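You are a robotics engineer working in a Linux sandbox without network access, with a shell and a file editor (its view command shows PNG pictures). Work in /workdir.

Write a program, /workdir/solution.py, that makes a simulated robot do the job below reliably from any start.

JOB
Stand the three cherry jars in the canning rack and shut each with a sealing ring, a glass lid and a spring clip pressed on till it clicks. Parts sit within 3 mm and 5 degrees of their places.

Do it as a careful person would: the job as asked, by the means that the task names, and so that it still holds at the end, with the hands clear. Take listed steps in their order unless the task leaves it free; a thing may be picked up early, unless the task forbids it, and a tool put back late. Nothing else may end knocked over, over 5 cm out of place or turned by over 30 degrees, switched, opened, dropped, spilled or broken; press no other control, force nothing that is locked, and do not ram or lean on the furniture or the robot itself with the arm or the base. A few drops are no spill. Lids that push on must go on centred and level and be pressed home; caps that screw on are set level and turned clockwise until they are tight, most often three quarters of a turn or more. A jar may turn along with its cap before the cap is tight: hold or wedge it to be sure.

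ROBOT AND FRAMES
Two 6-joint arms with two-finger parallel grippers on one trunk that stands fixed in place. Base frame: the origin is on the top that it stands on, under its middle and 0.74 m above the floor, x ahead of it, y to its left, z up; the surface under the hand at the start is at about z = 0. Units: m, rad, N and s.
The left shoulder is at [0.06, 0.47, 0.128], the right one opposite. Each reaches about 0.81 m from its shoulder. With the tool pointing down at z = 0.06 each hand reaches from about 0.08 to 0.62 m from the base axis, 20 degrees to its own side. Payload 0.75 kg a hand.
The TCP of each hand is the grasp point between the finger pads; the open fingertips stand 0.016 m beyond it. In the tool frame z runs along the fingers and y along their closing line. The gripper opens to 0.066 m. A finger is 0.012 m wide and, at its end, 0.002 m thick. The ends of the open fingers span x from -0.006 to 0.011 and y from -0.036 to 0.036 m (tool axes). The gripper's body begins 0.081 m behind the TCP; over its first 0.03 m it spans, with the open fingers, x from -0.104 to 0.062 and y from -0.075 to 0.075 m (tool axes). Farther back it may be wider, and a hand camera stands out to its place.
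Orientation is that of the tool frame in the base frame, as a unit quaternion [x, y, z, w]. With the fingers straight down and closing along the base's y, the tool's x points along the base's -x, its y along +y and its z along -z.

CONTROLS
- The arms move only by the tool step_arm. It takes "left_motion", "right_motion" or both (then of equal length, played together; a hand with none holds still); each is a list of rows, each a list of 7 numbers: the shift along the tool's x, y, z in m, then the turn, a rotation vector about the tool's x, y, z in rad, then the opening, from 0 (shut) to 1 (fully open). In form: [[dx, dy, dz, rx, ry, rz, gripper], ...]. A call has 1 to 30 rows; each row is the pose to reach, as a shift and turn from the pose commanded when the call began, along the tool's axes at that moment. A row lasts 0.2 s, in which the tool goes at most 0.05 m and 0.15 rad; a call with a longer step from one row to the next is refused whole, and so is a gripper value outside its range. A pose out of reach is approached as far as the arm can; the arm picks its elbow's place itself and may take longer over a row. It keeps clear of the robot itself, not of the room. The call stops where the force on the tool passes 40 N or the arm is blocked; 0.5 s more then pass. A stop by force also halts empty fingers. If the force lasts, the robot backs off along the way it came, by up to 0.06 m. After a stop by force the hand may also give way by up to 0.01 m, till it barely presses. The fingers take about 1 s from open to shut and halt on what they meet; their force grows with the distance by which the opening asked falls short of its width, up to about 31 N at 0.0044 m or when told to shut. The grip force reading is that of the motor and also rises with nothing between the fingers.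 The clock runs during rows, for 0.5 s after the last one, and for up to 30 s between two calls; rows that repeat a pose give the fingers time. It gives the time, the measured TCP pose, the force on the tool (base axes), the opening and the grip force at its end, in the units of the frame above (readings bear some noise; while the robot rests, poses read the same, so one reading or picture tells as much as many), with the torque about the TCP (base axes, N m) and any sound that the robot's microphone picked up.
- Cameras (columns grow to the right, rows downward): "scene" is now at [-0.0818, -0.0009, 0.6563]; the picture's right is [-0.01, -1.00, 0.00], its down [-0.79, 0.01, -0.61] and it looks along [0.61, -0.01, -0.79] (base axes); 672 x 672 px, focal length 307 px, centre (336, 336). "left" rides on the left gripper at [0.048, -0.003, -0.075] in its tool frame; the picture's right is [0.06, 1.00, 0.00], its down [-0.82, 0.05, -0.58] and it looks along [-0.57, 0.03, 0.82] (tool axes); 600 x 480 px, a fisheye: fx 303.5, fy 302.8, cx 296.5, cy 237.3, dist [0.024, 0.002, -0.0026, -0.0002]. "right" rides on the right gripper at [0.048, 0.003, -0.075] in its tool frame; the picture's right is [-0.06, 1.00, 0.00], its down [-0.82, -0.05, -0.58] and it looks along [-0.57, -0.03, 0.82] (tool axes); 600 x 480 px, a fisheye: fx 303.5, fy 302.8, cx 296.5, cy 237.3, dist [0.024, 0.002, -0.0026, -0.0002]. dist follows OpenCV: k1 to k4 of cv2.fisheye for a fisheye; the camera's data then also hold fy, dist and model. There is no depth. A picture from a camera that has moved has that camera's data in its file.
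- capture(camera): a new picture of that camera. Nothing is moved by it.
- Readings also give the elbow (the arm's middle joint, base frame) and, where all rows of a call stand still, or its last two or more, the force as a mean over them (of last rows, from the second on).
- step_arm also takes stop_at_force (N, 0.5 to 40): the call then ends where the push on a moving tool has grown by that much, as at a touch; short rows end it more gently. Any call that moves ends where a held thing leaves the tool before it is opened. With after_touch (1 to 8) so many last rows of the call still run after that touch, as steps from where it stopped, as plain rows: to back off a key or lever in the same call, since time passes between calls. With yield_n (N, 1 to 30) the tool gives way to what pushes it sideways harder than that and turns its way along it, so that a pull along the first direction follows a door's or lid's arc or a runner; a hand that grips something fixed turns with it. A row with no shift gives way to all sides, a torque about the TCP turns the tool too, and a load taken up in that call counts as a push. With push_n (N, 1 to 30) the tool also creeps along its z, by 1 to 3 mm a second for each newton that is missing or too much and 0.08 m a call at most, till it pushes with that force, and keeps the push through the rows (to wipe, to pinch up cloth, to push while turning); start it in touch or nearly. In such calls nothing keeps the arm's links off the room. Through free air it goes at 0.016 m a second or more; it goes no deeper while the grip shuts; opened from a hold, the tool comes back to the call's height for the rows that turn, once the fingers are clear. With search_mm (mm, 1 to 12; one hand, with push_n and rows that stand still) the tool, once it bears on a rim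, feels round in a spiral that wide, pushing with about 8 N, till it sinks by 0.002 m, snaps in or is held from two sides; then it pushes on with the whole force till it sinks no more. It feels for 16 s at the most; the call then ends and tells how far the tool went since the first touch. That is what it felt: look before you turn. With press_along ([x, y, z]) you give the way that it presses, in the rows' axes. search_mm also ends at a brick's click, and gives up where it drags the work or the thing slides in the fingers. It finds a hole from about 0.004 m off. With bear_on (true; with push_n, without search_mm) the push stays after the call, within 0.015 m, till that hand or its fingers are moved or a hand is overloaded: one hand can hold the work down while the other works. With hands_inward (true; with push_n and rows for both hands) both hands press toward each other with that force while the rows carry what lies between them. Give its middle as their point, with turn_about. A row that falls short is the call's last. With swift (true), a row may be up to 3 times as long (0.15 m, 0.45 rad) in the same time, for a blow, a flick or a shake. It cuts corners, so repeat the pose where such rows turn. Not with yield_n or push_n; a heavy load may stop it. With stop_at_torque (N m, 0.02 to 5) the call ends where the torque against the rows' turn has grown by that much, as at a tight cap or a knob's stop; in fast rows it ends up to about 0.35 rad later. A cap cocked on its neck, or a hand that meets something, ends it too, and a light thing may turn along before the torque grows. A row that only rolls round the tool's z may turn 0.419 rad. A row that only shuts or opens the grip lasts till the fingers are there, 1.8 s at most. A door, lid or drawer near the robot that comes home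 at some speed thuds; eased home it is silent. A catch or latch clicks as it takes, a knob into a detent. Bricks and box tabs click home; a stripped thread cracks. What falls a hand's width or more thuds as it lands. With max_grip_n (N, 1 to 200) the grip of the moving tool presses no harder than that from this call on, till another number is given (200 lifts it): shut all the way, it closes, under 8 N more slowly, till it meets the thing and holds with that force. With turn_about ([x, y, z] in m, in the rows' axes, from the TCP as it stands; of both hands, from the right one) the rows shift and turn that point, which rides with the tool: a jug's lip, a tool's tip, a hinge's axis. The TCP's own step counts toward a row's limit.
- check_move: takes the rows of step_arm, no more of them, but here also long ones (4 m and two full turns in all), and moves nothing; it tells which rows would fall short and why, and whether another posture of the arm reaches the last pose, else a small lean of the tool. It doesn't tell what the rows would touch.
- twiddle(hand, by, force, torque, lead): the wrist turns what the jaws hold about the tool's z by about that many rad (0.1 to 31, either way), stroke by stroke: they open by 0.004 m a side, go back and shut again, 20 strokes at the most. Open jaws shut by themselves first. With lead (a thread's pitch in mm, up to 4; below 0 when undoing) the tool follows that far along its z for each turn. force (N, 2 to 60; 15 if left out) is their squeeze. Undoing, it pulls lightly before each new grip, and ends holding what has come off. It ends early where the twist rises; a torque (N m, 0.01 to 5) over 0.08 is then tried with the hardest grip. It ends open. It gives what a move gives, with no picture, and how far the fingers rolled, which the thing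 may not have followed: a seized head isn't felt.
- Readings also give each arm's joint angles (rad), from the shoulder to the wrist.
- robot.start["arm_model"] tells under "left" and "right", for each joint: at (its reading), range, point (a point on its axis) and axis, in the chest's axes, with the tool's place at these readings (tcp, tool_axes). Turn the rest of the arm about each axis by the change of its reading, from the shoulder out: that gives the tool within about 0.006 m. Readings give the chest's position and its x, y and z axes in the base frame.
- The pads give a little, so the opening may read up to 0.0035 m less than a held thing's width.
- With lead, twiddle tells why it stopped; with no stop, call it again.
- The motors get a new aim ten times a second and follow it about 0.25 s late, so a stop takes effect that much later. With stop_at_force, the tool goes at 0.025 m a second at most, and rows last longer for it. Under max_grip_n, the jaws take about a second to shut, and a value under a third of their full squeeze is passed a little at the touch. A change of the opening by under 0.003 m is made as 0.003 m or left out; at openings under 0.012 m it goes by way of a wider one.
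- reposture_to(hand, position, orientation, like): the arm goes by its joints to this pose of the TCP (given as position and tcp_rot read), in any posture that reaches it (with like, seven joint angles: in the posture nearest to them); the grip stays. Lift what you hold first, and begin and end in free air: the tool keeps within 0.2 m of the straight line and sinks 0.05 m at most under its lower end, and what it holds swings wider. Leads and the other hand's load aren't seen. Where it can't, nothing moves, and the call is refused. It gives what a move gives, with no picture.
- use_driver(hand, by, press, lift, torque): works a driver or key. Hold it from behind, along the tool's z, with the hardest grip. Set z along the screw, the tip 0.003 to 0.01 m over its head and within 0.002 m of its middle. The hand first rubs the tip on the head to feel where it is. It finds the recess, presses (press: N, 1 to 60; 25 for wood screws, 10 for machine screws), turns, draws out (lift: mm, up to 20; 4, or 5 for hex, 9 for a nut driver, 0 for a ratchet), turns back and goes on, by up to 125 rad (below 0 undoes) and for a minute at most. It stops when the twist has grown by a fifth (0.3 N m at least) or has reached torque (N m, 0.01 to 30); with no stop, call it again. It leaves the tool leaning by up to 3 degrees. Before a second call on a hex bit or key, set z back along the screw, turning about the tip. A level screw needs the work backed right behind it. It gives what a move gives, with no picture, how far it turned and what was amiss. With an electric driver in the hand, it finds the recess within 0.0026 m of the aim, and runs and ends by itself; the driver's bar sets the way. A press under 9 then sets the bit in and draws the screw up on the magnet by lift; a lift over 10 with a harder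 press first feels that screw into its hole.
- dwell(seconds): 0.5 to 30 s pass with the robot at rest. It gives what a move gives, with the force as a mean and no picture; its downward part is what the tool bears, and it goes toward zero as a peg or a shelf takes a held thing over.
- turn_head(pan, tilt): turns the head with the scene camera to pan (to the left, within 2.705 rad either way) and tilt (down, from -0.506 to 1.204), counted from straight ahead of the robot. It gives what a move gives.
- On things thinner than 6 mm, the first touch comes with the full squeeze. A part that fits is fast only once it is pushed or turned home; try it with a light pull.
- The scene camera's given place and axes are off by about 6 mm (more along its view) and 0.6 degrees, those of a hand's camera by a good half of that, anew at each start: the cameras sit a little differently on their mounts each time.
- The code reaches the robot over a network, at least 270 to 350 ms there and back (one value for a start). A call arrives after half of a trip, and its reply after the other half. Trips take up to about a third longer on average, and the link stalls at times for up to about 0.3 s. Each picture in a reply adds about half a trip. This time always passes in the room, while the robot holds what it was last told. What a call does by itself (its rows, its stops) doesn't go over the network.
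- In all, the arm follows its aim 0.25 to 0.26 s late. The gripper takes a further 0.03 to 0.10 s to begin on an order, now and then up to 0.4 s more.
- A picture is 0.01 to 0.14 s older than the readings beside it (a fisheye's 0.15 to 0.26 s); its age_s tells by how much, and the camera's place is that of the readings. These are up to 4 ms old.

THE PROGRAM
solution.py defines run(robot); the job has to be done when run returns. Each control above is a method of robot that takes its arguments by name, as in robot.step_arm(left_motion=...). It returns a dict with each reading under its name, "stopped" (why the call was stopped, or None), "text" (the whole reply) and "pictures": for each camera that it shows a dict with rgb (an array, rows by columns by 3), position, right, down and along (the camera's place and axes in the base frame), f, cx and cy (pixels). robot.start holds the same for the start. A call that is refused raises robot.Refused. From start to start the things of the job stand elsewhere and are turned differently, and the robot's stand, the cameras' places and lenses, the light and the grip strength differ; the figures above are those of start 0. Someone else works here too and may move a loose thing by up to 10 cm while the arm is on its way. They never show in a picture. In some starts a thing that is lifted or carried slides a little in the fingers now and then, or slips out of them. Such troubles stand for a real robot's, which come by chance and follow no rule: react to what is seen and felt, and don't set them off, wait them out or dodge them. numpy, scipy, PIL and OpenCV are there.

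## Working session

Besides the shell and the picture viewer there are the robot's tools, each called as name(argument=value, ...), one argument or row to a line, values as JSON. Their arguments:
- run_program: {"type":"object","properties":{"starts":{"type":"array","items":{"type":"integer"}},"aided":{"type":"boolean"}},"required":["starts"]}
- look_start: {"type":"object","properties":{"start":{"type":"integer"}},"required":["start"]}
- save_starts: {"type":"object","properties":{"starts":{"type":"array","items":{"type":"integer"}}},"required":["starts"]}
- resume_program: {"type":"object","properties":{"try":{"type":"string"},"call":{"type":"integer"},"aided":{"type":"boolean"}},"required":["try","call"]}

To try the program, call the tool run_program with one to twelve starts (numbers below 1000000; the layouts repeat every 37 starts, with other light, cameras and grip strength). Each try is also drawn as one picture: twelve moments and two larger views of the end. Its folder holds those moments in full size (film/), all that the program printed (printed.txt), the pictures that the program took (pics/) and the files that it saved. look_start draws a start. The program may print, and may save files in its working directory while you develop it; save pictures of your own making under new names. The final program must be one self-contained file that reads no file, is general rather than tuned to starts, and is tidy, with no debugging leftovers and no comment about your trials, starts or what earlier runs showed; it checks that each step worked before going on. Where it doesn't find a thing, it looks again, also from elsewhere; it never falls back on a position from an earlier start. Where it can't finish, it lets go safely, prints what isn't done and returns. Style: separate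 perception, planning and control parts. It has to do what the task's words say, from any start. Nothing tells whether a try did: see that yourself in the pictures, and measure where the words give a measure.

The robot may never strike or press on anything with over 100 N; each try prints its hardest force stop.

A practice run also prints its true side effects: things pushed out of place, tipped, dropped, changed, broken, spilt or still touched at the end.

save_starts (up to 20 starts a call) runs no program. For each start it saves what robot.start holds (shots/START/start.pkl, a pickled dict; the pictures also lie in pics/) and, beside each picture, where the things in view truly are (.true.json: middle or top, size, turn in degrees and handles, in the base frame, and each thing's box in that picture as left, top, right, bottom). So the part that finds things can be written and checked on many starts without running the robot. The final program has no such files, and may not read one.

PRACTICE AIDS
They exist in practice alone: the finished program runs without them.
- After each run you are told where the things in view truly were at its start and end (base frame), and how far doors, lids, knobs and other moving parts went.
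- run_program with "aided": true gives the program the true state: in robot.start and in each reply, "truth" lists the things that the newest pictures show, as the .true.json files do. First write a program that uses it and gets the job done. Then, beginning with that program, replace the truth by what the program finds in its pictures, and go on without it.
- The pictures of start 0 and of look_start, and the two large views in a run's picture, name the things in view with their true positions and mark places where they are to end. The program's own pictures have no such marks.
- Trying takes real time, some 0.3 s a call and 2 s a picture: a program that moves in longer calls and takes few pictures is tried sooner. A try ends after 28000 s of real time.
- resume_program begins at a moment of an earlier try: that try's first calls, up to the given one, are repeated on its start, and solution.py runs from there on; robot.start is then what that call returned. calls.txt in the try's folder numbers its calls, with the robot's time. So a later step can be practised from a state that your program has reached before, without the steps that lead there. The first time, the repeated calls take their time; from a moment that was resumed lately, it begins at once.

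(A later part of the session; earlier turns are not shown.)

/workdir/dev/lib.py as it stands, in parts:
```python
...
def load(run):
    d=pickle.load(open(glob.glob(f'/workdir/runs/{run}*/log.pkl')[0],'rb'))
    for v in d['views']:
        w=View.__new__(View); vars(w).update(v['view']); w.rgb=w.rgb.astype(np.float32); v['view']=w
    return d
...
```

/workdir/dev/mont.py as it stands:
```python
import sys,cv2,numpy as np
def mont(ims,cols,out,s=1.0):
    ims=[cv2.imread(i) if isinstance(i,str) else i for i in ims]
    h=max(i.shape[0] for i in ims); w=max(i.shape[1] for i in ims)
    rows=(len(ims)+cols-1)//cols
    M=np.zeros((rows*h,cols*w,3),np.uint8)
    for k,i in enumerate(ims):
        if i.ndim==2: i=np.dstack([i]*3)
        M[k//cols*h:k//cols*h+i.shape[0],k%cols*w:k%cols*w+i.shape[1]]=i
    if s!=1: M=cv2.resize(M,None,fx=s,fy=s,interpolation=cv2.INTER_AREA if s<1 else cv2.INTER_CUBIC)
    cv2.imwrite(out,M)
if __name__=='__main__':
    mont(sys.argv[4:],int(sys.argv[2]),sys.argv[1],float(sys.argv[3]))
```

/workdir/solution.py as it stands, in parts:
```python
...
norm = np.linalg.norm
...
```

run_program(
  starts=[147,148,149,150,151,152,153,154,155,156,157,158],
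)

```text
start 147: the program ran to its end; ended at 1616 s after 678 calls; force stops 0; side effects: none; picture: runs/048_start147/film.png
truly, at the start (base frame, m): canning rack middle [0.316, 0.097, 0.023], turned -93.0 degrees; open cherry jar middle [0.131, 0.05, 0.042], turned -44.0 degrees; sealing ring middle [0.19, -0.091, 0.022], turned -89.0 degrees; glass lid middle [0.277, -0.398, 0.01], turned 66.0 degrees; open cherry jar middle [0.104, 0.234, 0.042], turned -7.0 degrees; sealing ring middle [0.191, -0.181, 0.022], turned -89.0 degrees; glass lid middle [0.415, -0.131, 0.01], turned 180.0 degrees; open cherry jar middle [0.226, 0.441, 0.042], turned 28.0 degrees; sealing ring middle [0.193, -0.271, 0.022], turned -89.0 degrees; glass lid middle [0.276, -0.162, 0.018], turned -4.0 degrees; spring clip middle [0.403, 0.488, 0.007], turned -57.0 degrees; spring clip middle [0.297, 0.536, 0.011], turned 20.0 degrees; spring clip middle [0.305, 0.349, 0.016], turned -78.0 degrees; ring board middle [0.237, -0.18, 0.011], turned -89.0 degrees; leaflet middle [0.586, 0.106, 0.133], turned -88.0 degrees; clip board middle [0.343, 0.385, 0.019], turned -86.0 degrees
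truly, at the end (base frame, m): canning rack middle [0.316, 0.097, 0.023], turned -93.0 degrees; open cherry jar middle [0.378, 0.094, 0.052], turned 79.0 degrees; sealing ring middle [0.381, 0.09, 0.094], turned -138.0 degrees; glass lid middle [0.378, 0.094, 0.096], turned -147.0 degrees; open cherry jar middle [0.287, 0.152, 0.052], turned -176.0 degrees; sealing ring middle [0.284, 0.039, 0.094], turned -166.0 degrees; glass lid middle [0.283, 0.044, 0.096], turned -155.0 degrees; open cherry jar middle [0.283, 0.044, 0.052], turned -63.0 degrees; sealing ring middle [0.286, 0.147, 0.094], turned 178.0 degrees; glass lid middle [0.287, 0.153, 0.096], turned 107.0 degrees; spring clip middle [0.283, 0.044, 0.099], turned 14.0 degrees; spring clip middle [0.378, 0.094, 0.099], turned 43.0 degrees; spring clip middle [0.287, 0.152, 0.099], turned -2.0 degrees; clip board middle [0.343, 0.385, 0.019], turned -86.0 degrees; canning pot middle [0.578, 0.56, 0.085], turned -90.0 degrees
All three jars are in the rack and shut.

start 148: the program ran to its end; ended at 1553 s after 674 calls; force stops 0; side effects: none; picture: runs/048_start148/film.png
truly, at the start (base frame, m): canning rack middle [0.379, 0.043, 0.023], turned -82.0 degrees; open cherry jar middle [0.161, 0.165, 0.042], turned 170.0 degrees; sealing ring middle [0.348, -0.159, 0.022], turned -89.0 degrees; glass lid middle [0.198, -0.282, 0.01], turned 170.0 degrees; open cherry jar middle [0.147, 0.328, 0.042], turned 149.0 degrees; sealing ring middle [0.35, -0.249, 0.022], turned -89.0 degrees; glass lid middle [0.216, -0.439, 0.01], turned -70.0 degrees; open cherry jar middle [0.295, 0.379, 0.042], turned -119.0 degrees; sealing ring middle [0.352, -0.339, 0.022], turned -89.0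 degrees; glass lid middle [0.561, -0.272, 0.01], turned -164.0 degrees; spring clip middle [0.401, 0.525, 0.007], turned 107.0 degrees; spring clip middle [0.323, 0.215, 0.012], turned 167.0 degrees; spring clip middle [0.318, 0.49, 0.011], turned -45.0 degrees; ring board middle [0.395, -0.247, 0.011], turned -89.0 degrees; leaflet middle [0.652, 0.021, 0.133], turned -94.0 degrees; clip board middle [0.388, 0.345, 0.019], turned -90.0 degrees
truly, at the end (base frame, m): canning rack middle [0.379, 0.043, 0.023], turned -82.0 degrees; open cherry jar middle [0.44, 0.052, 0.052], turned -152.0 degrees; sealing ring middle [0.437, 0.049, 0.094], turned 127.0 degrees; glass lid middle [0.34, 0.092, 0.096], turned 82.0 degrees; open cherry jar middle [0.341, 0.092, 0.052], turned 113.0 degrees; sealing ring middle [0.337, 0.089, 0.094], turned 129.0 degrees; glass lid middle [0.356, -0.014, 0.096], turned 70.0 degrees; open cherry jar middle [0.356, -0.014, 0.052], turned -159.0 degrees; sealing ring middle [0.351, -0.016, 0.094], turned 111.0 degrees; glass lid middle [0.44, 0.051, 0.096], turned 154.0 degrees; spring clip middle [0.44, 0.052, 0.099], turned -53.0 degrees; spring clip middle [0.341, 0.092, 0.099], turned -53.0 degrees; spring clip middle [0.356, -0.014, 0.099], turned -69.0 degrees; clip board middle [0.388, 0.345, 0.019], turned -90.0 degrees; canning pot middle [0.628, 0.51, 0.085], turned -90.0 degrees; ring board middle [0.395, -0.247, 0.011], turned -89.0 degrees
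All three jars are in the rack and shut.

start 149: the program ran to its end; ended at 1572 s after 702 calls; force stops 0; side effects: none; picture: runs/048_start149/film.png
truly, at the start (base frame, m): canning rack middle [0.328, 0.079, 0.023], turned -94.0 degrees; open cherry jar middle [0.184, 0.277, 0.042], turned -165.0 degrees; sealing ring middle [0.278, -0.105, 0.022], turned -90.0 degrees; glass lid middle [0.456, -0.19, 0.01], turned -171.0 degrees; open cherry jar middle [0.267, 0.413, 0.042], turned -143.0 degrees; sealing ring middle [0.278, -0.195, 0.022], turned -90.0 degrees; glass lid middle [0.571, -0.279, 0.01], turned -151.0 degrees; open cherry jar middle [0.27, 0.543, 0.042], turned -30.0 degrees; sealing ring middle [0.278, -0.285, 0.022], turned -90.0 degrees; glass lid middle [0.305, -0.405, 0.01], turned -20.0 degrees; spring clip middle [0.441, 0.262, 0.007], turned -115.0 degrees; spring clip middle [0.49, 0.49, 0.007], turned -89.0 degrees; spring clip middle [0.395, 0.538, 0.012], turned -40.0 degrees; ring board middle [0.323, -0.195, 0.011], turned -90.0 degrees; leaflet middle [0.615, 0.155, 0.133], turned -90.0 degrees; clip board middle [0.376, 0.38, 0.019], turned -90.0 degrees
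truly, at the end (base frame, m): canning rack middle [0.328, 0.079, 0.023], turned -94.0 degrees; open cherry jar middle [0.3, 0.135, 0.052], turned -140.0 degrees; sealing ring middle [0.39, 0.07, 0.094], turned 177.0 degrees; glass lid middle [0.292, 0.027, 0.096], turned 105.0 degrees; open cherry jar middle [0.293, 0.028, 0.052], turned -22.0 degrees; sealing ring middle [0.296, 0.132, 0.094], turned 126.0 degrees; glass lid middle [0.3, 0.135, 0.096], turned 167.0 degrees; open cherry jar middle [0.39, 0.074, 0.052], turned 113.0 degrees; sealing ring middle [0.294, 0.023, 0.094], turned -168.0 degrees; glass lid middle [0.39, 0.074, 0.096], turned 121.0 degrees; spring clip middle [0.39, 0.074, 0.099], turned -6.0 degrees; spring clip middle [0.3, 0.135, 0.099], turned -50.0 degrees; spring clip middle [0.293, 0.028, 0.099], turned 11.0 degrees; clip board middle [0.376, 0.38, 0.019], turned -90.0 degrees; canning pot middle [0.638, 0.545, 0.085], turned -93.0 degrees
All three jars are in the rack and shut.

start 150: the program ran to its end; ended at 1653 s after 723 calls; force stops 0; side effects: none; picture: runs/048_start150/film.png
truly, at the start (base frame, m): canning rack middle [0.34, 0.097, 0.023], turned -93.0 degrees; open cherry jar middle [0.12, 0.116, 0.042], turned -9.0 degrees; sealing ring middle [0.278, -0.105, 0.022], turned -90.0 degrees; glass lid middle [0.144, -0.018, 0.01], turned -62.0 degrees; open cherry jar middle [0.27, 0.41, 0.042], turned 86.0 degrees; sealing ring middle [0.278, -0.195, 0.022], turned -90.0 degrees; glass lid middle [0.396, -0.259, 0.018], turned 36.0 degrees; open cherry jar middle [0.216, 0.547, 0.042], turned 162.0 degrees; sealing ring middle [0.278, -0.285, 0.022], turned -90.0 degrees; glass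 lid middle [0.484, -0.11, 0.01], turned -46.0 degrees; spring clip middle [0.315, 0.314, 0.007], turned -78.0 degrees; spring clip middle [0.436, 0.466, 0.015], turned 68.0 degrees; spring clip middle [0.484, 0.348, 0.007], turned -43.0 degrees; ring board middle [0.323, -0.195, 0.011], turned -90.0 degrees; clip board middle [0.406, 0.393, 0.019], turned -92.0 degrees; leaflet middle [0.641, -0.005, 0.133], turned -91.0 degrees
truly, at the end (base frame, m): canning rack middle [0.34, 0.097, 0.023], turned -93.0 degrees; open cherry jar middle [0.402, 0.094, 0.052], turned 33.0 degrees; sealing ring middle [0.302, 0.043, 0.094], turned 117.0 degrees; glass lid middle [0.402, 0.094, 0.096], turned -34.0 degrees; open cherry jar middle [0.307, 0.045, 0.052], turned 34.0 degrees; sealing ring middle [0.314, 0.148, 0.094], turned -153.0 degrees; glass lid middle [0.313, 0.153, 0.096], turned -34.0 degrees; open cherry jar middle [0.312, 0.152, 0.052], turned 87.0 degrees; sealing ring middle [0.402, 0.089, 0.094], turned 177.0 degrees; glass lid middle [0.307, 0.046, 0.096], turned -98.0 degrees; spring clip middle [0.402, 0.094, 0.099], turned -2.0 degrees; spring clip middle [0.312, 0.152, 0.099], turned -152.0 degrees; spring clip middle [0.307, 0.045, 0.099], turned -62.0 degrees; clip board middle [0.406, 0.393, 0.019], turned -92.0 degrees; canning pot middle [0.628, 0.56, 0.085], turned -90.0 degrees
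ring for cup 1: it does not sit as it should
All three jars are in the rack and shut.

start 151: the program ran to its end; ended at 1608 s after 681 calls; force stops 0; side effects: none; picture: runs/048_start151/film.png
truly, at the start (base frame, m): canning rack middle [0.316, 0.011, 0.023], turned -83.0 degrees; open cherry jar middle [0.214, 0.238, 0.042], turned -93.0 degrees; sealing ring middle [0.357, -0.227, 0.022], turned -85.0 degrees; glass lid middle [0.468, -0.312, 0.018], turned -159.0 degrees; open cherry jar middle [0.487, 0.232, 0.042], turned 51.0 degrees; sealing ring middle [0.365, -0.317, 0.022], turned -85.0 degrees; glass lid middle [0.029, -0.102, 0.01], turned 0.0 degrees; open cherry jar middle [0.244, 0.441, 0.042], turned -171.0 degrees; sealing ring middle [0.372, -0.406, 0.022], turned -85.0 degrees; glass lid middle [0.455, -0.457, 0.014], turned 14.0 degrees; spring clip middle [0.308, 0.246, 0.007], turned 47.0 degrees; spring clip middle [0.402, 0.466, 0.007], turned -155.0 degrees; spring clip middle [0.418, 0.25, 0.015], turned -93.0 degrees; ring board middle [0.41, -0.313, 0.011], turned -85.0 degrees; clip board middle [0.386, 0.293, 0.019], turned -92.0 degrees; leaflet middle [0.661, 0.039, 0.133], turned -89.0 degrees
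truly, at the end (base frame, m): canning rack middle [0.316, 0.011, 0.023], turned -83.0 degrees; open cherry jar middle [0.378, 0.018, 0.052], turned -84.0 degrees; sealing ring middle [0.275, 0.059, 0.094], turned 112.0 degrees; glass lid middle [0.377, 0.018, 0.096], turned 15.0 degrees; open cherry jar middle [0.279, 0.061, 0.052], turned -5.0 degrees; sealing ring middle [0.374, 0.017, 0.094], turned 112.0 degrees; glass lid middle [0.291, -0.047, 0.096], turned -148.0 degrees; open cherry jar middle [0.292, -0.046, 0.052], turned 135.0 degrees; sealing ring middle [0.296, -0.045, 0.094], turned -68.0 degrees; glass lid middle [0.28, 0.061, 0.096], turned 177.0 degrees; spring clip middle [0.378, 0.018, 0.099], turned 111.0 degrees; spring clip middle [0.292, -0.046, 0.099], turned -68.0 degrees; spring clip middle [0.279, 0.061, 0.099], turned 111.0 degrees; ring board middle [0.41, -0.313, 0.011], turned -85.0 degrees; clip board middle [0.386, 0.293, 0.019], turned -92.0 degrees; canning pot middle [0.628, 0.46, 0.085], turned -90.0 degrees
All three jars are in the rack and shut.

start 152: the program ran to its end; ended at 1569 s after 665 calls; force stops 0; side effects: none; picture: runs/048_start152/film.png
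truly, at the start (base frame, m): canning rack middle [0.261, 0.035, 0.023], turned -97.0 degrees; open cherry jar middle [0.24, 0.218, 0.042], turned 146.0 degrees; sealing ring middle [0.228, -0.155, 0.022], turned -90.0 degrees; glass lid middle [0.117, -0.287, 0.01], turned -19.0 degrees; open cherry jar middle [0.075, 0.24, 0.042], turned -141.0 degrees; sealing ring middle [0.228, -0.245, 0.022], turned -90.0 degrees; glass lid middle [0.315, -0.299, 0.018], turned 58.0 degrees; open cherry jar middle [0.22, 0.462, 0.042], turned 49.0 degrees; sealing ring middle [0.228, -0.335, 0.022], turned -90.0 degrees; glass lid middle [0.232, -0.457, 0.01], turned 12.0 degrees; spring clip middle [0.429, 0.158, 0.007], turned 82.0 degrees; spring clip middle [0.345, 0.285, 0.015], turned -87.0 degrees; spring clip middle [0.396, 0.537, 0.011], turned 49.0 degrees; ring board middle [0.273, -0.245, 0.011], turned -90.0 degrees; leaflet middle [0.597, 0.018, 0.133], turned -98.0 degrees; clip board middle [0.364, 0.373, 0.019], turned -82.0 degrees
truly, at the end (base frame, m): canning rack middle [0.261, 0.035, 0.023], turned -97.0 degrees; open cherry jar middle [0.323, 0.027, 0.052], turned 134.0 degrees; sealing ring middle [0.225, -0.01, 0.094], turned -22.0 degrees; glass lid middle [0.223, -0.015, 0.096], turned -76.0 degrees; open cherry jar middle [0.237, 0.093, 0.052], turned -144.0 degrees; sealing ring middle [0.324, 0.022, 0.094], turned -173.0 degrees; glass lid middle [0.236, 0.094, 0.096], turned 0.0 degrees; open cherry jar middle [0.223, -0.015, 0.052], turned 25.0 degrees; sealing ring middle [0.238, 0.088, 0.094], turned -172.0 degrees; glass lid middle [0.323, 0.028, 0.096], turned -74.0 degrees; spring clip middle [0.323, 0.027, 0.099], turned -172.0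 degrees; spring clip middle [0.237, 0.093, 0.099], turned -171.0 degrees; spring clip middle [0.223, -0.015, 0.099], turned 157.0 degrees; clip board middle [0.364, 0.373, 0.019], turned -82.0 degrees; canning pot middle [0.578, 0.51, 0.085], turned -90.0 degrees; ring board middle [0.272, -0.246, 0.011], turned -90.0 degrees
All three jars are in the rack and shut.

start 153: the program ran to its end; ended at 1827 s after 766 calls; force stops 0; side effects: none; picture: runs/048_start153/film.png
truly, at the start (base frame, m): canning rack middle [0.388, -0.098, 0.023], turned 165.0 degrees; open cherry jar middle [0.13, -0.025, 0.042], turned -78.0 degrees; sealing ring middle [0.278, -0.305, 0.022], turned -90.0 degrees; glass lid middle [0.479, -0.355, 0.01], turned 168.0 degrees; open cherry jar middle [0.165, 0.124, 0.042], turned 170.0 degrees; sealing ring middle [0.278, -0.395, 0.022], turned -90.0 degrees; glass lid middle [0.435, -0.45, 0.016], turned -15.0 degrees; open cherry jar middle [0.147, 0.296, 0.042], turned 7.0 degrees; sealing ring middle [0.278, -0.485, 0.022], turned -90.0 degrees; glass lid middle [0.125, -0.275, 0.01], turned 14.0 degrees; spring clip middle [0.293, 0.08, 0.007], turned 41.0 degrees; spring clip middle [0.384, 0.24, 0.013], turned -146.0 degrees; spring clip middle [0.383, 0.32, 0.011], turned 72.0 degrees; clip board middle [0.421, 0.209, 0.019], turned -102.0 degrees; ring board middle [0.323, -0.395, 0.011], turned -90.0 degrees; leaflet middle [0.659, -0.103, 0.133], turned -91.0 degrees
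truly, at the end (base frame, m): canning rack middle [0.388, -0.098, 0.023], turned 165.0 degrees; open cherry jar middle [0.448, -0.082, 0.052], turned -110.0 degrees; sealing ring middle [0.442, -0.082, 0.094], turned 90.0 degrees; glass lid middle [0.448, -0.082, 0.096], turned 89.0 degrees; open cherry jar middle [0.371, -0.158, 0.052], turned -140.0 degrees; sealing ring middle [0.348, -0.053, 0.094], turned -60.0 degrees; glass lid middle [0.371, -0.159, 0.096], turned -17.0 degrees; open cherry jar middle [0.344, -0.055, 0.052], turned -8.0 degrees; sealing ring middle [0.375, -0.155, 0.094], turned -44.0 degrees; glass lid middle [0.345, -0.055, 0.096], turned -167.0 degrees; spring clip middle [0.448, -0.082, 0.099], turned 75.0 degrees; spring clip middle [0.371, -0.158, 0.099], turned 135.0 degrees; spring clip middle [0.344, -0.055, 0.099], turned 120.0 degrees; ring board middle [0.323, -0.395, 0.011], turned -90.0 degrees
jar for cup 2: the right arm was stopped: stopped in row 10 (right hand): the held thing left the tool; the commanded pose is now the measured one
jar for cup 2: it has fallen
All three jars are in the rack and shut.

start 154: the program ran to its end; ended at 1573 s after 688 calls; force stops 0; side effects: none; picture: runs/048_start154/film.png
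truly, at the start (base frame, m): canning rack middle [0.358, 0.012, 0.023], turned -96.0 degrees; open cherry jar middle [0.136, -0.031, 0.042], turned -99.0 degrees; sealing ring middle [0.365, -0.195, 0.022], turned -105.0 degrees; glass lid middle [0.435, -0.408, 0.018], turned 160.0 degrees; open cherry jar middle [0.223, 0.249, 0.042], turned -63.0 degrees; sealing ring middle [0.341, -0.282, 0.022], turned -105.0 degrees; glass lid middle [0.102, -0.311, 0.01], turned 90.0 degrees; open cherry jar middle [0.228, 0.453, 0.042], turned -131.0 degrees; sealing ring middle [0.317, -0.368, 0.022], turned -105.0 degrees; glass lid middle [0.148, -0.186, 0.01], turned -72.0 degrees; spring clip middle [0.456, 0.422, 0.011], turned -33.0 degrees; spring clip middle [0.336, 0.272, 0.012], turned -42.0 degrees; spring clip middle [0.455, 0.347, 0.007], turned -105.0 degrees; ring board middle [0.385, -0.294, 0.011], turned -105.0 degrees; leaflet middle [0.636, -0.083, 0.133], turned -90.0 degrees; clip board middle [0.388, 0.295, 0.019], turned -90.0 degrees
truly, at the end (base frame, m): canning rack middle [0.358, 0.012, 0.023], turned -96.0 degrees; open cherry jar middle [0.321, -0.039, 0.052], turned 137.0 degrees; sealing ring middle [0.324, -0.035, 0.094], turned -50.0 degrees; glass lid middle [0.333, 0.069, 0.096], turned -28.0 degrees; open cherry jar middle [0.419, 0.006, 0.052], turned 151.0 degrees; sealing ring middle [0.329, 0.067, 0.094], turned 115.0 degrees; glass lid middle [0.419, 0.006, 0.096], turned -71.0 degrees; open cherry jar middle [0.333, 0.069, 0.052], turned -170.0 degrees; sealing ring middle [0.415, 0.004, 0.094], turned 114.0 degrees; glass lid middle [0.322, -0.038, 0.096], turned -40.0 degrees; spring clip middle [0.333, 0.069, 0.099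], turned -67.0 degrees; spring clip middle [0.419, 0.006, 0.099], turned 113.0 degrees; spring clip middle [0.321, -0.039, 0.099], turned 128.0 degrees; clip board middle [0.388, 0.295, 0.019], turned -90.0 degrees; ring board middle [0.385, -0.294, 0.011], turned -105.0 degrees; canning pot middle [0.628, 0.46, 0.085], turned -90.0 degrees
All three jars are in the rack and shut.

start 155: the program ran to its end; ended at 1638 s after 711 calls; force stops 0; side effects: none; picture: runs/048_start155/film.png
truly, at the start (base frame, m): canning rack middle [0.37, -0.015, 0.023], turned -94.0 degrees; open cherry jar middle [0.17, 0.063, 0.042], turned 59.0 degrees; sealing ring middle [0.278, -0.205, 0.022], turned -90.0 degrees; glass lid middle [0.575, -0.319, 0.01], turned 7.0 degrees; open cherry jar middle [0.137, 0.26, 0.042], turned 108.0 degrees; sealing ring middle [0.278, -0.295, 0.022], turned -90.0 degrees; glass lid middle [0.083, -0.104, 0.01], turned -51.0 degrees; open cherry jar middle [0.272, 0.445, 0.042], turned -125.0 degrees; sealing ring middle [0.278, -0.385, 0.022], turned -90.0 degrees; glass lid middle [0.355, -0.184, 0.018], turned 94.0 degrees; spring clip middle [0.419, 0.278, 0.014], turned 24.0 degrees; spring clip middle [0.411, 0.396, 0.015], turned -109.0 degrees; spring clip middle [0.48, 0.168, 0.007], turned -38.0 degrees; ring board middle [0.323, -0.295, 0.011], turned -90.0 degrees; leaflet middle [0.641, -0.022, 0.133], turned -90.0 degrees; clip board middle [0.375, 0.311, 0.019], turned -87.0 degrees
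truly, at the end (base frame, m): canning rack middle [0.37, -0.015, 0.023], turned -94.0 degrees; open cherry jar middle [0.335, -0.066, 0.052], turned 27.0 degrees; sealing ring middle [0.34, -0.064, 0.094], turned -63.0 degrees; glass lid middle [0.342, 0.041, 0.096], turned -10.0 degrees; open cherry jar middle [0.342, 0.041, 0.052], turned 80.0 degrees; sealing ring middle [0.428, -0.021, 0.094], turned 114.0 degrees; glass lid middle [0.336, -0.065, 0.096], turned 103.0 degrees; open cherry jar middle [0.432, -0.02, 0.052], turned -164.0 degrees; sealing ring middle [0.338, 0.039, 0.094], turned 116.0 degrees; glass lid middle [0.433, -0.02, 0.096], turned 0.0 degrees; spring clip middle [0.342, 0.041, 0.099], turned -65.0 degrees; spring clip middle [0.335, -0.066, 0.099], turned -64.0 degrees; spring clip middle [0.432, -0.02, 0.099], turned -64.0 degrees; clip board middle [0.375, 0.311, 0.019], turned -87.0 degrees; ring board middle [0.323, -0.295, 0.011], turned -90.0 degrees; canning pot middle [0.628, 0.46, 0.085], turned -90.0 degrees
jar for cup 1: it has moved
All three jars are in the rack and shut.

start 156: the program ran to its end; ended at 1777 s after 730 calls; force stops 0; side effects: none; picture: runs/048_start156/film.png
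truly, at the start (base frame, m): canning rack middle [0.406, -0.039, 0.023], turned -92.0 degrees; open cherry jar middle [0.105, 0.086, 0.042], turned -43.0 degrees; sealing ring middle [0.335, -0.264, 0.022], turned -102.0 degrees; glass lid middle [0.175, -0.22, 0.01], turned -77.0 degrees; open cherry jar middle [0.469, 0.13, 0.042], turned 4.0 degrees; sealing ring middle [0.316, -0.352, 0.022], turned -102.0 degrees; glass lid middle [0.419, -0.417, 0.018], turned 137.0 degrees; open cherry jar middle [0.097, 0.24, 0.042], turned 88.0 degrees; sealing ring middle [0.297, -0.44, 0.022], turned -102.0 degrees; glass lid middle [0.398, -0.514, 0.016], turned 62.0 degrees; spring clip middle [0.476, 0.236, 0.007], turned 122.0 degrees; spring clip middle [0.313, 0.296, 0.012], turned 48.0 degrees; spring clip middle [0.332, 0.224, 0.015], turned 98.0 degrees; ring board middle [0.36, -0.362, 0.011], turned -102.0 degrees; clip board middle [0.375, 0.256, 0.019], turned -87.0 degrees; leaflet middle [0.656, -0.066, 0.133], turned -92.0 degrees
truly, at the end (base frame, m): canning rack middle [0.406, -0.039, 0.023], turned -92.0 degrees; open cherry jar middle [0.467, -0.042, 0.052], turned -108.0 degrees; sealing ring middle [0.381, 0.02, 0.094], turned -47.0 degrees; glass lid middle [0.377, 0.017, 0.096], turned 41.0 degrees; open cherry jar middle [0.373, -0.092, 0.052], turned -1.0 degrees; sealing ring middle [0.463, -0.042, 0.094], turned 103.0 degrees; glass lid middle [0.468, -0.042, 0.096], turned -85.0 degrees; open cherry jar middle [0.377, 0.016, 0.052], turned 116.0 degrees; sealing ring middle [0.377, -0.09, 0.094], turned -61.0 degrees; glass lid middle [0.373, -0.093, 0.096], turned 4.0 degrees; spring clip middle [0.467, -0.042, 0.099], turned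 -121.0 degrees; spring clip middle [0.377, 0.016, 0.099], turned -47.0 degrees; spring clip middle [0.373, -0.092, 0.099], turned -62.0 degrees; ring board middle [0.358, -0.362, 0.011], turned -102.0 degrees; clip board middle [0.376, 0.255, 0.019], turned -87.0 degrees
clip for cup 1: the fingers did not close on it as they should
clip for cup 1: it has moved
All three jars are in the rack and shut.

start 157: the program ran to its end; ended at 1644 s after 689 calls; force stops 0; side effects: none; picture: runs/048_start157/film.png
truly, at the start (base frame, m): canning rack middle [0.319, -0.083, 0.023], turned -92.0 degrees; open cherry jar middle [0.294, 0.086, 0.042], turned 174.0 degrees; sealing ring middle [0.258, -0.282, 0.022], turned -91.0 degrees; glass lid middle [0.371, -0.247, 0.018], turned 177.0 degrees; open cherry jar middle [0.098, 0.258, 0.042], turned 176.0 degrees; sealing ring middle [0.255, -0.372, 0.022], turned -91.0 degrees; glass lid middle [0.155, -0.583, 0.01], turned 158.0 degrees; open cherry jar middle [0.137, -0.024, 0.042], turned -158.0 degrees; sealing ring middle [0.253, -0.462, 0.022], turned -91.0 degrees; glass lid middle [0.502, -0.322, 0.01], turned 87.0 degrees; spring clip middle [0.237, 0.192, 0.007], turned 64.0 degrees; spring clip middle [0.209, 0.351, 0.007], turned -21.0 degrees; spring clip middle [0.31, 0.231, 0.007], turned 90.0 degrees; ring board middle [0.301, -0.373, 0.011], turned -91.0 degrees; canning pot middle [0.628, 0.36, 0.085], turned -90.0 degrees; clip board middle [0.388, 0.195, 0.019], turned -90.0 degrees
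truly, at the end (base frame, m): canning rack middle [0.319, -0.083, 0.023], turned -92.0 degrees; open cherry jar middle [0.289, -0.028, 0.052], turned 158.0 degrees; sealing ring middle [0.292, -0.024, 0.094], turned -41.0 degrees; glass lid middle [0.381, -0.086, 0.096], turned -144.0 degrees; open cherry jar middle [0.381, -0.086, 0.052], turned 87.0 degrees; sealing ring middle [0.385, -0.084, 0.094], turned -63.0 degrees; glass lid middle [0.286, -0.135, 0.096], turned -41.0 degrees; open cherry jar middle [0.285, -0.135, 0.052], turned 123.0 degrees; sealing ring middle [0.288, -0.131, 0.094], turned -32.0 degrees; glass lid middle [0.288, -0.028, 0.096], turned -46.0 degrees; spring clip middle [0.289, -0.028, 0.099], turned -47.0 degrees; spring clip middle [0.381, -0.086, 0.099], turned 119.0 degrees; spring clip middle [0.285, -0.135, 0.099], turned 148.0 degrees; ring board middle [0.301, -0.373, 0.011], turned -91.0 degrees
jar for cup 3: it has moved
jar for cup 3: it is not where it was seen
All three jars are in the rack and shut.

start 158: the program ran to its end; ended at 1474 s after 650 calls; force stops 0; side effects: none; picture: runs/048_start158/film.png
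truly, at the start (base frame, m): canning rack middle [0.312, -0.121, 0.023], turned 88.0 degrees; open cherry jar middle [0.24, 0.069, 0.042], turned 168.0 degrees; sealing ring middle [0.278, -0.305, 0.022], turned -90.0 degrees; glass lid middle [0.139, -0.253, 0.01], turned 94.0 degrees; open cherry jar middle [0.26, 0.269, 0.042], turned -157.0 degrees; sealing ring middle [0.278, -0.395, 0.022], turned -90.0 degrees; glass lid middle [0.426, -0.471, 0.018], turned 116.0 degrees; open cherry jar middle [0.151, 0.293, 0.042], turned 85.0 degrees; sealing ring middle [0.278, -0.485, 0.022], turned -90.0 degrees; glass lid middle [0.461, -0.295, 0.01], turned 94.0 degrees; spring clip middle [0.433, 0.092, 0.007], turned 39.0 degrees; spring clip middle [0.198, 0.117, 0.007], turned 46.0 degrees; spring clip middle [0.233, 0.374, 0.007], turned -23.0 degrees; ring board middle [0.323, -0.395, 0.011], turned -90.0 degrees; canning pot middle [0.628, 0.36, 0.085], turned -90.0 degrees; clip board middle [0.41, 0.23, 0.019], turned -102.0 degrees
truly, at the end (base frame, m): canning rack middle [0.312, -0.121, 0.023], turned 88.0 degrees; open cherry jar middle [0.345, -0.068, 0.052], turned 153.0 degrees; sealing ring middle [0.343, -0.173, 0.094], turned -37.0 degrees; glass lid middle [0.249, -0.119, 0.096], turned 131.0 degrees; open cherry jar middle [0.341, -0.176, 0.052], turned -84.0 degrees; sealing ring middle [0.254, -0.118, 0.094], turned -79.0 degrees; glass lid middle [0.345, -0.068, 0.096], turned -151.0 degrees; open cherry jar middle [0.249, -0.119, 0.052], turned 70.0 degrees; sealing ring middle [0.349, -0.066, 0.094], turned -60.0 degrees; glass lid middle [0.34, -0.176, 0.096], turned 129.0 degrees; spring clip middle [0.341, -0.176, 0.099],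 turned 149.0 degrees; spring clip middle [0.249, -0.119, 0.099], turned -77.0 degrees; spring clip middle [0.345, -0.068, 0.099], turned -62.0 degrees; ring board middle [0.322, -0.395, 0.011], turned -90.0 degrees
All three jars are in the rack and shut.
```

```bash
cd /workdir; ls runs/048_start149; head -5 runs/048_start149/calls.txt; for d in runs/048_*; do echo $d $(grep -c -i snap $d/calls.txt); done; ls shots | tr '\n' ' '; python3 - <<'EOF'
import json,glob
for s in (1,38,75,112):
    for f in glob.glob(f'/workdir/shots/{s}/**/*.true.json',recursive=True):
        d=json.load(open(f));d=d if isinstance(d,list) else d.get('things',d)
        for t in d:
            if 'pot' in t['name']: print(s,f[-22:],t['centre'],t.get('yaw',t.get('turn')))
import pickle
for f in sorted(glob.glob('/workdir/runs/*start*/log.pkl')):
    s=int(f.split('start')[1].split('/')[0])
    if s%37==1:
        try: V=pickle.load(open(f,'rb'))['views']
        except Exception as e: continue
        P=[tuple(t['centre']) for v in V for t in v['truth'] if 'pot' in t['name']]
        if P: print(f[14:27],P[0],P[-1])
EOF
```

```text
calls.txt
film
film.png
pics
printed.txt
solution.py
1 0.9 s reposture_to
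2 1.9 s reposture_to
3 5.8 s step_arm
4 9.2 s step_arm
5 10.6 s turn_head
runs/048_start147 0
runs/048_start148 0
runs/048_start149 0
runs/048_start150 0
runs/048_start151 0
runs/048_start152 0
runs/048_start153 0
runs/048_start154 0
runs/048_start155 0
runs/048_start156 0
runs/048_start157 0
runs/048_start158 0
0 1 10 11 12 13 14 15 16 17 18 19 2 20 21 22 23 24 25 26 27 28 29 3 30 31 32 33 34 35 36 4 5 6 7 8 9 024_start1/lo (0.638, 0.545, 0.085) (0.638, 0.545, 0.085)
032_start38/l (0.638, 0.545, 0.085) (0.638, 0.545, 0.085)
034_start38/l (0.638, 0.545, 0.085) (0.638, 0.545, 0.085)
037_start75/l (0.638, 0.545, 0.085) (0.638, 0.545, 0.085)
045_start112/ (0.638, 0.545, 0.085) (0.638, 0.545, 0.085)
```

View /workdir/runs/048_start153/film.png

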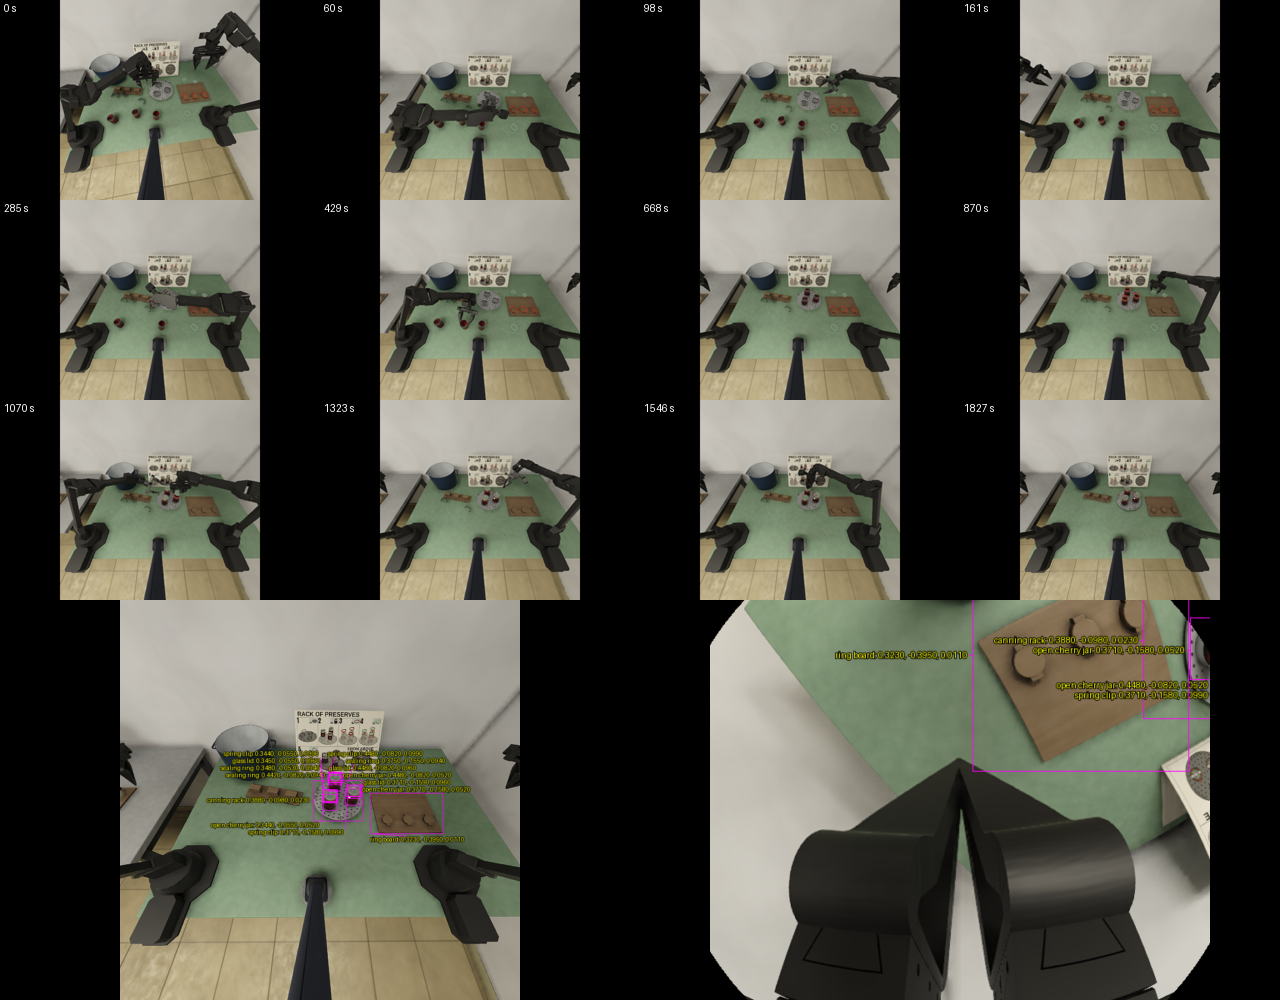

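```bash
cd /workdir; cat > dev/m48.py <<'EOF'
import numpy as np
# start: rack x y yaw | jars | rings x y yaw | lids | clips   (mm, from the true end states)
D="""147 316 97 -93|378 94 287 152 283 44|381 90 -138 284 39 -166 286 147 178|378 94 283 44 287 153|283 44 378 94 287 152
148 379 43 -82|440 52 341 92 356 -14|437 49 127 337 89 129 351 -16 111|340 92 356 -14 440 51|440 52 341 92 356 -14
149 328 79 -94|300 135 293 28 390 74|390 70 177 296 132 126 294 23 -168|292 27 300 135 390 74|390 74 300 135 293 28
150 340 97 -93|402 94 307 45 312 152|302 43 117 314 148 -153 402 89 177|402 94 313 153 307 46|402 94 312 152 307 45
151 316 11 -83|378 18 279 61 292 -46|275 59 112 374 17 112 296 -45 -68|377 18 291 -47 280 61|378 18 292 -46 279 61
152 261 35 -97|323 27 237 93 223 -15|225 -10 -22 324 22 -173 238 88 -172|223 -15 236 94 323 28|323 27 237 93 223 -15
153 388 -98 165|448 -82 371 -158 344 -55|442 -82 90 348 -53 -60 375 -155 -44|448 -82 371 -159 345 -55|448 -82 371 -158 344 -55
154 358 12 -96|321 -39 419 6 333 69|324 -35 -50 329 67 115 415 4 114|333 69 419 6 322 -38|333 69 419 6 321 -39
155 370 -15 -94|335 -66 342 41 432 -20|340 -64 -63 428 -21 114 338 39 116|342 41 336 -65 433 -20|342 41 335 -66 432 -20
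156 406 -39 -92|467 -42 373 -92 377 16|381 20 -47 463 -42 103 377 -90 -61|377 17 468 -42 373 -93|467 -42 377 16 373 -92
157 319 -83 -92|289 -28 381 -86 285 -135|292 -24 -41 385 -84 -63 288 -131 -32|381 -86 286 -135 288 -28|289 -28 381 -86 285 -135
158 312 -121 88|345 -68 341 -176 249 -119|343 -173 -37 254 -118 -79 349 -66 -60|249 -119 345 -68 340 -176|341 -176 249 -119 345 -68"""
u=lambda a:np.c_[np.cos(np.radians(a)),np.sin(np.radians(a))]
far=lambda A,B:np.linalg.norm(A[:,None]-B,axis=2).min(0).max()
for l in D.split('\n'):
    r,j,g,d,c=(np.array(p.split(),float) for p in l.split('|'));j,d,c=(x.reshape(3,2) for x in(j,d,c));g=g.reshape(3,3)
    print(int(r[0]),'jar/cup %.1f ring %.1f lid %.1f clip %.1f'%(far(j,r[1:3]+62*u(r[3]+np.array([90,210,330]))),far(g[:,:2]-4.5*u(g[:,2]+90),j),far(d,j),far(c,j)))
EOF
python3 dev/m48.py; cmp solution.py runs/048_start158/solution.py && echo same; cat dev/pm.py; ls runs/048_start153/pics | tail -3; sed -n 1,200p runs/048_start153/calls.txt | grep capture | sed -n 30,50p
```

```text
147 jar/cup 1.3 ring 1.0 lid 1.0 clip 0.0
148 jar/cup 0.5 ring 0.9 lid 1.0 clip 0.0
149 jar/cup 0.9 ring 0.6 lid 1.4 clip 0.0
150 jar/cup 0.8 ring 1.0 lid 1.4 clip 0.0
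151 jar/cup 0.7 ring 0.7 lid 1.4 clip 0.0
152 jar/cup 1.0 ring 0.9 lid 1.4 clip 0.0
153 jar/cup 1.0 ring 1.5 lid 1.0 clip 0.0
154 jar/cup 1.0 ring 1.2 lid 1.4 clip 0.0
155 jar/cup 0.9 ring 1.0 lid 1.4 clip 0.0
156 jar/cup 1.3 ring 1.2 lid 1.0 clip 0.0
157 jar/cup 1.3 ring 0.6 lid 1.0 clip 0.0
158 jar/cup 1.1 ring 0.9 lid 1.0 clip 0.0
same
import sys,glob,json,cv2,numpy as np
sys.path.insert(0,'/workdir/dev')
from mont import mont
d=sys.argv[1];a,b=int(sys.argv[2]),int(sys.argv[3]);cols=int(sys.argv[4]);s=float(sys.argv[5])
caps=[l.split() for l in open(d+'/calls.txt') if 'capture' in l]
fs=sorted([f for f in glob.glob(d+'/pics/*.png') if '/000_' not in f],key=lambda f:int(f.split('/')[-1].split('_')[0]))
ims=[]
for c,f in zip(caps,fs):
    if a<=int(c[0])<=b:
        im=cv2.imread(f)[:400];cv2.putText(im,'%s %ss %s'%(c[0],c[1],f.split('/')[-1][:-4]),(5,25),0,.8,(0,255,255),2);ims.append(im)
mont(ims,cols,'/workdir/v/a.png',s)
815_right.png
819_right.json
819_right.png
96 186.3 s capture
99 191.1 s capture
103 231.0 s capture
106 235.4 s capture
110 245.1 s capture
123 272.8 s capture
126 278.3 s capture
129 286.1 s capture
132 305.8 s capture
135 323.9 s capture
138 328.7 s capture
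141 335.1 s capture
144 351.6 s capture
147 356.8 s capture
150 363.9 s capture
154 390.2 s capture
157 397.2 s capture
161 407.4 s capture
169 431.0 s capture
179 458.2 s capture
182 462.6 s capture
```

```bash
cd /workdir; python3 dev/pm.py runs/048_start153 100 182 5 0.5; cp v/a.png v/b.png; for s in 150 156; do echo == $s; cat runs/048_start$s/printed.txt; grep capture runs/048_start$s/calls.txt | awk '{printf "%s ",$1}'; echo; done
```

```text
== 150
ring for cup 1: it does not sit as it should
All three jars are in the rack and shut.
6 9 12 15 18 21 24 27 31 34 38 41 45 48 51 54 57 60 63 66 69 72 76 79 82 85 88 91 94 97 100 103 106 111 119 121 129 132 135 138 142 150 152 160 163 166 169 173 181 183 194 197 202 205 209 216 222 225 228 232 235 239 246 261 264 268 271 275 283 295 298 301 304 308 318 334 337 340 343 347 357 359 369 372 378 386 389 394 402 404 412 415 419 429 432 437 446 448 457 460 466 474 477 481 489 496 499 503 513 515 523 526 530 541 544 548 556 563 566 571 580 587 590 594 604 606 617 620 624 634 637 642 651 659 662 666 673 680 683 687 696 698 708 711 715 
== 156
clip for cup 1: the fingers did not close on it as they should
clip for cup 1: it has moved
All three jars are in the rack and shut.
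6 9 12 15 19 22 25 28 32 35 38 41 44 47 50 53 56 59 62 65 68 71 75 78 81 84 87 91 95 98 101 105 108 112 121 123 131 134 138 141 146 154 156 166 169 172 175 179 187 189 198 201 205 208 212 220 235 238 241 244 248 256 262 265 268 271 275 282 288 291 294 297 301 309 311 321 324 328 339 342 346 354 356 367 370 374 384 387 391 400 402 410 413 417 427 430 434 443 451 454 458 466 475 478 482 490 492 500 503 507 517 520 524 532 539 542 547 554 562 565 569 578 580 592 595 599 609 612 616 626 629 632 636 639 642 646 655 663 666 670 678 685 688 692 700 702 714 717 722 
```

View /workdir/v/b.png

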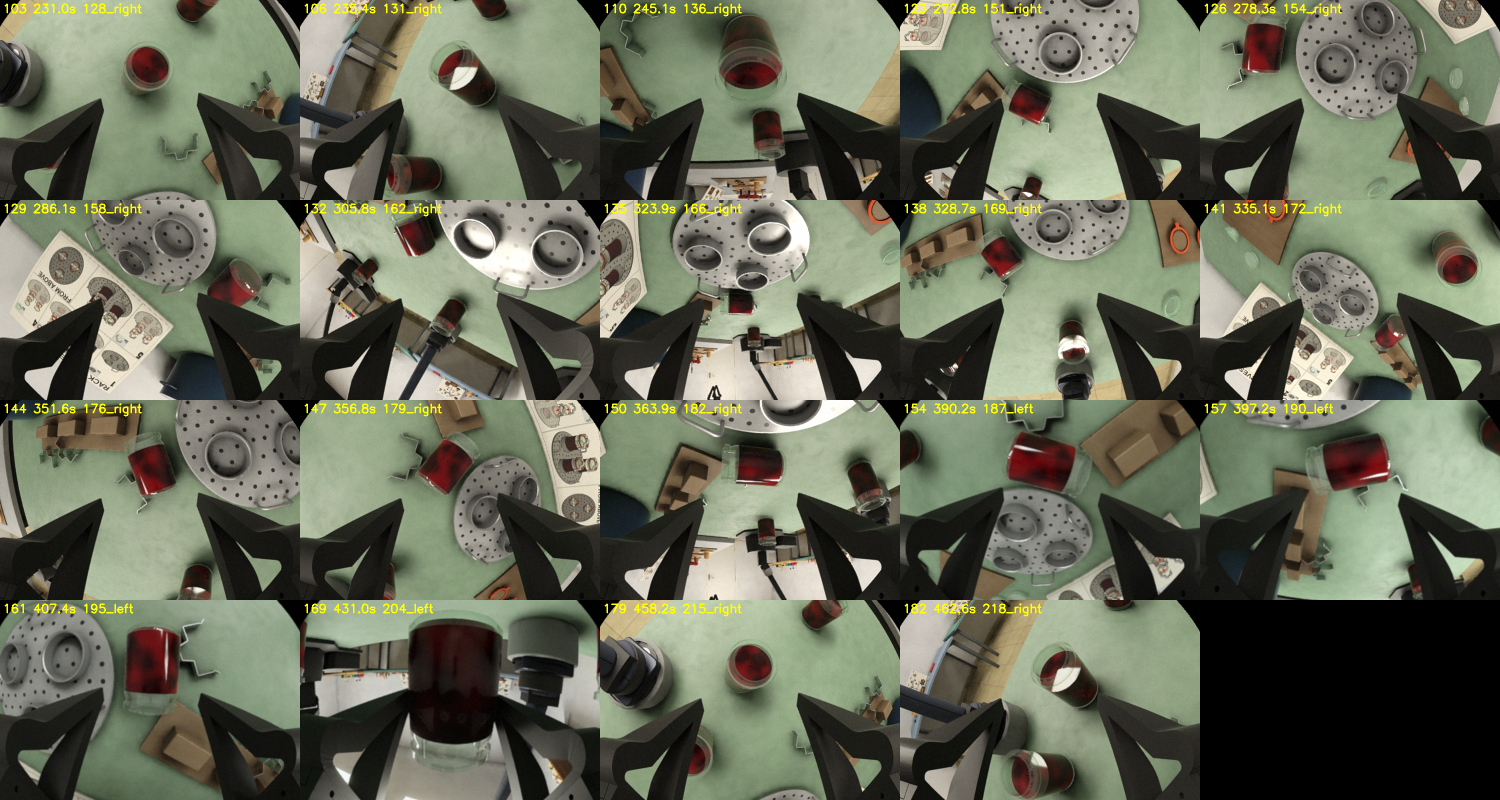

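```bash
cd /workdir; python3 dev/pm.py runs/048_start150 283 340 5 0.5; cp v/a.png v/b.png; python3 dev/pm.py runs/048_start156 609 666 5 0.5; cp v/a.png v/c.png
```

```text
(no output)
```

View /workdir/v/b.png

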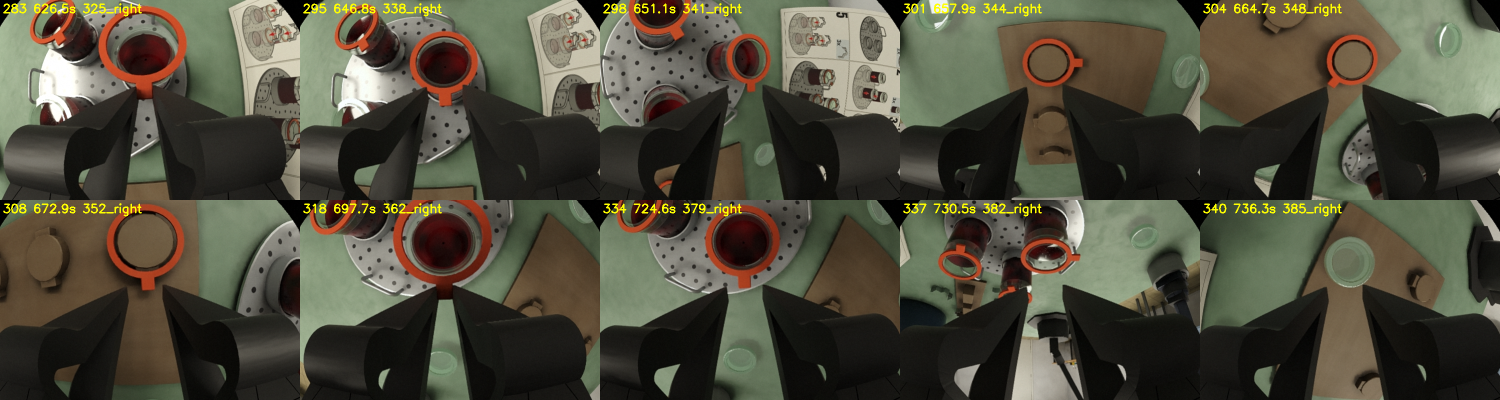

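View /workdir/v/c.png

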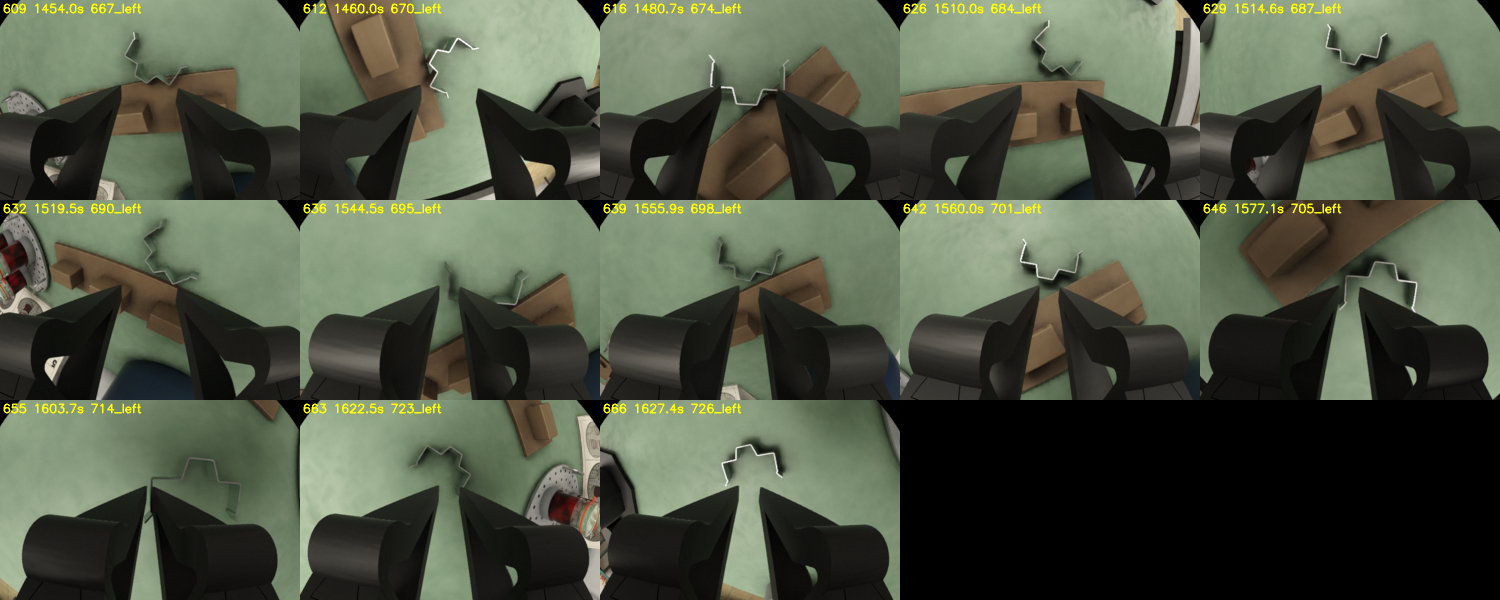

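```bash
cd /workdir; python3 dev/pm.py runs/048_start150 209 268 5 0.5
```

```text
(no output)
```

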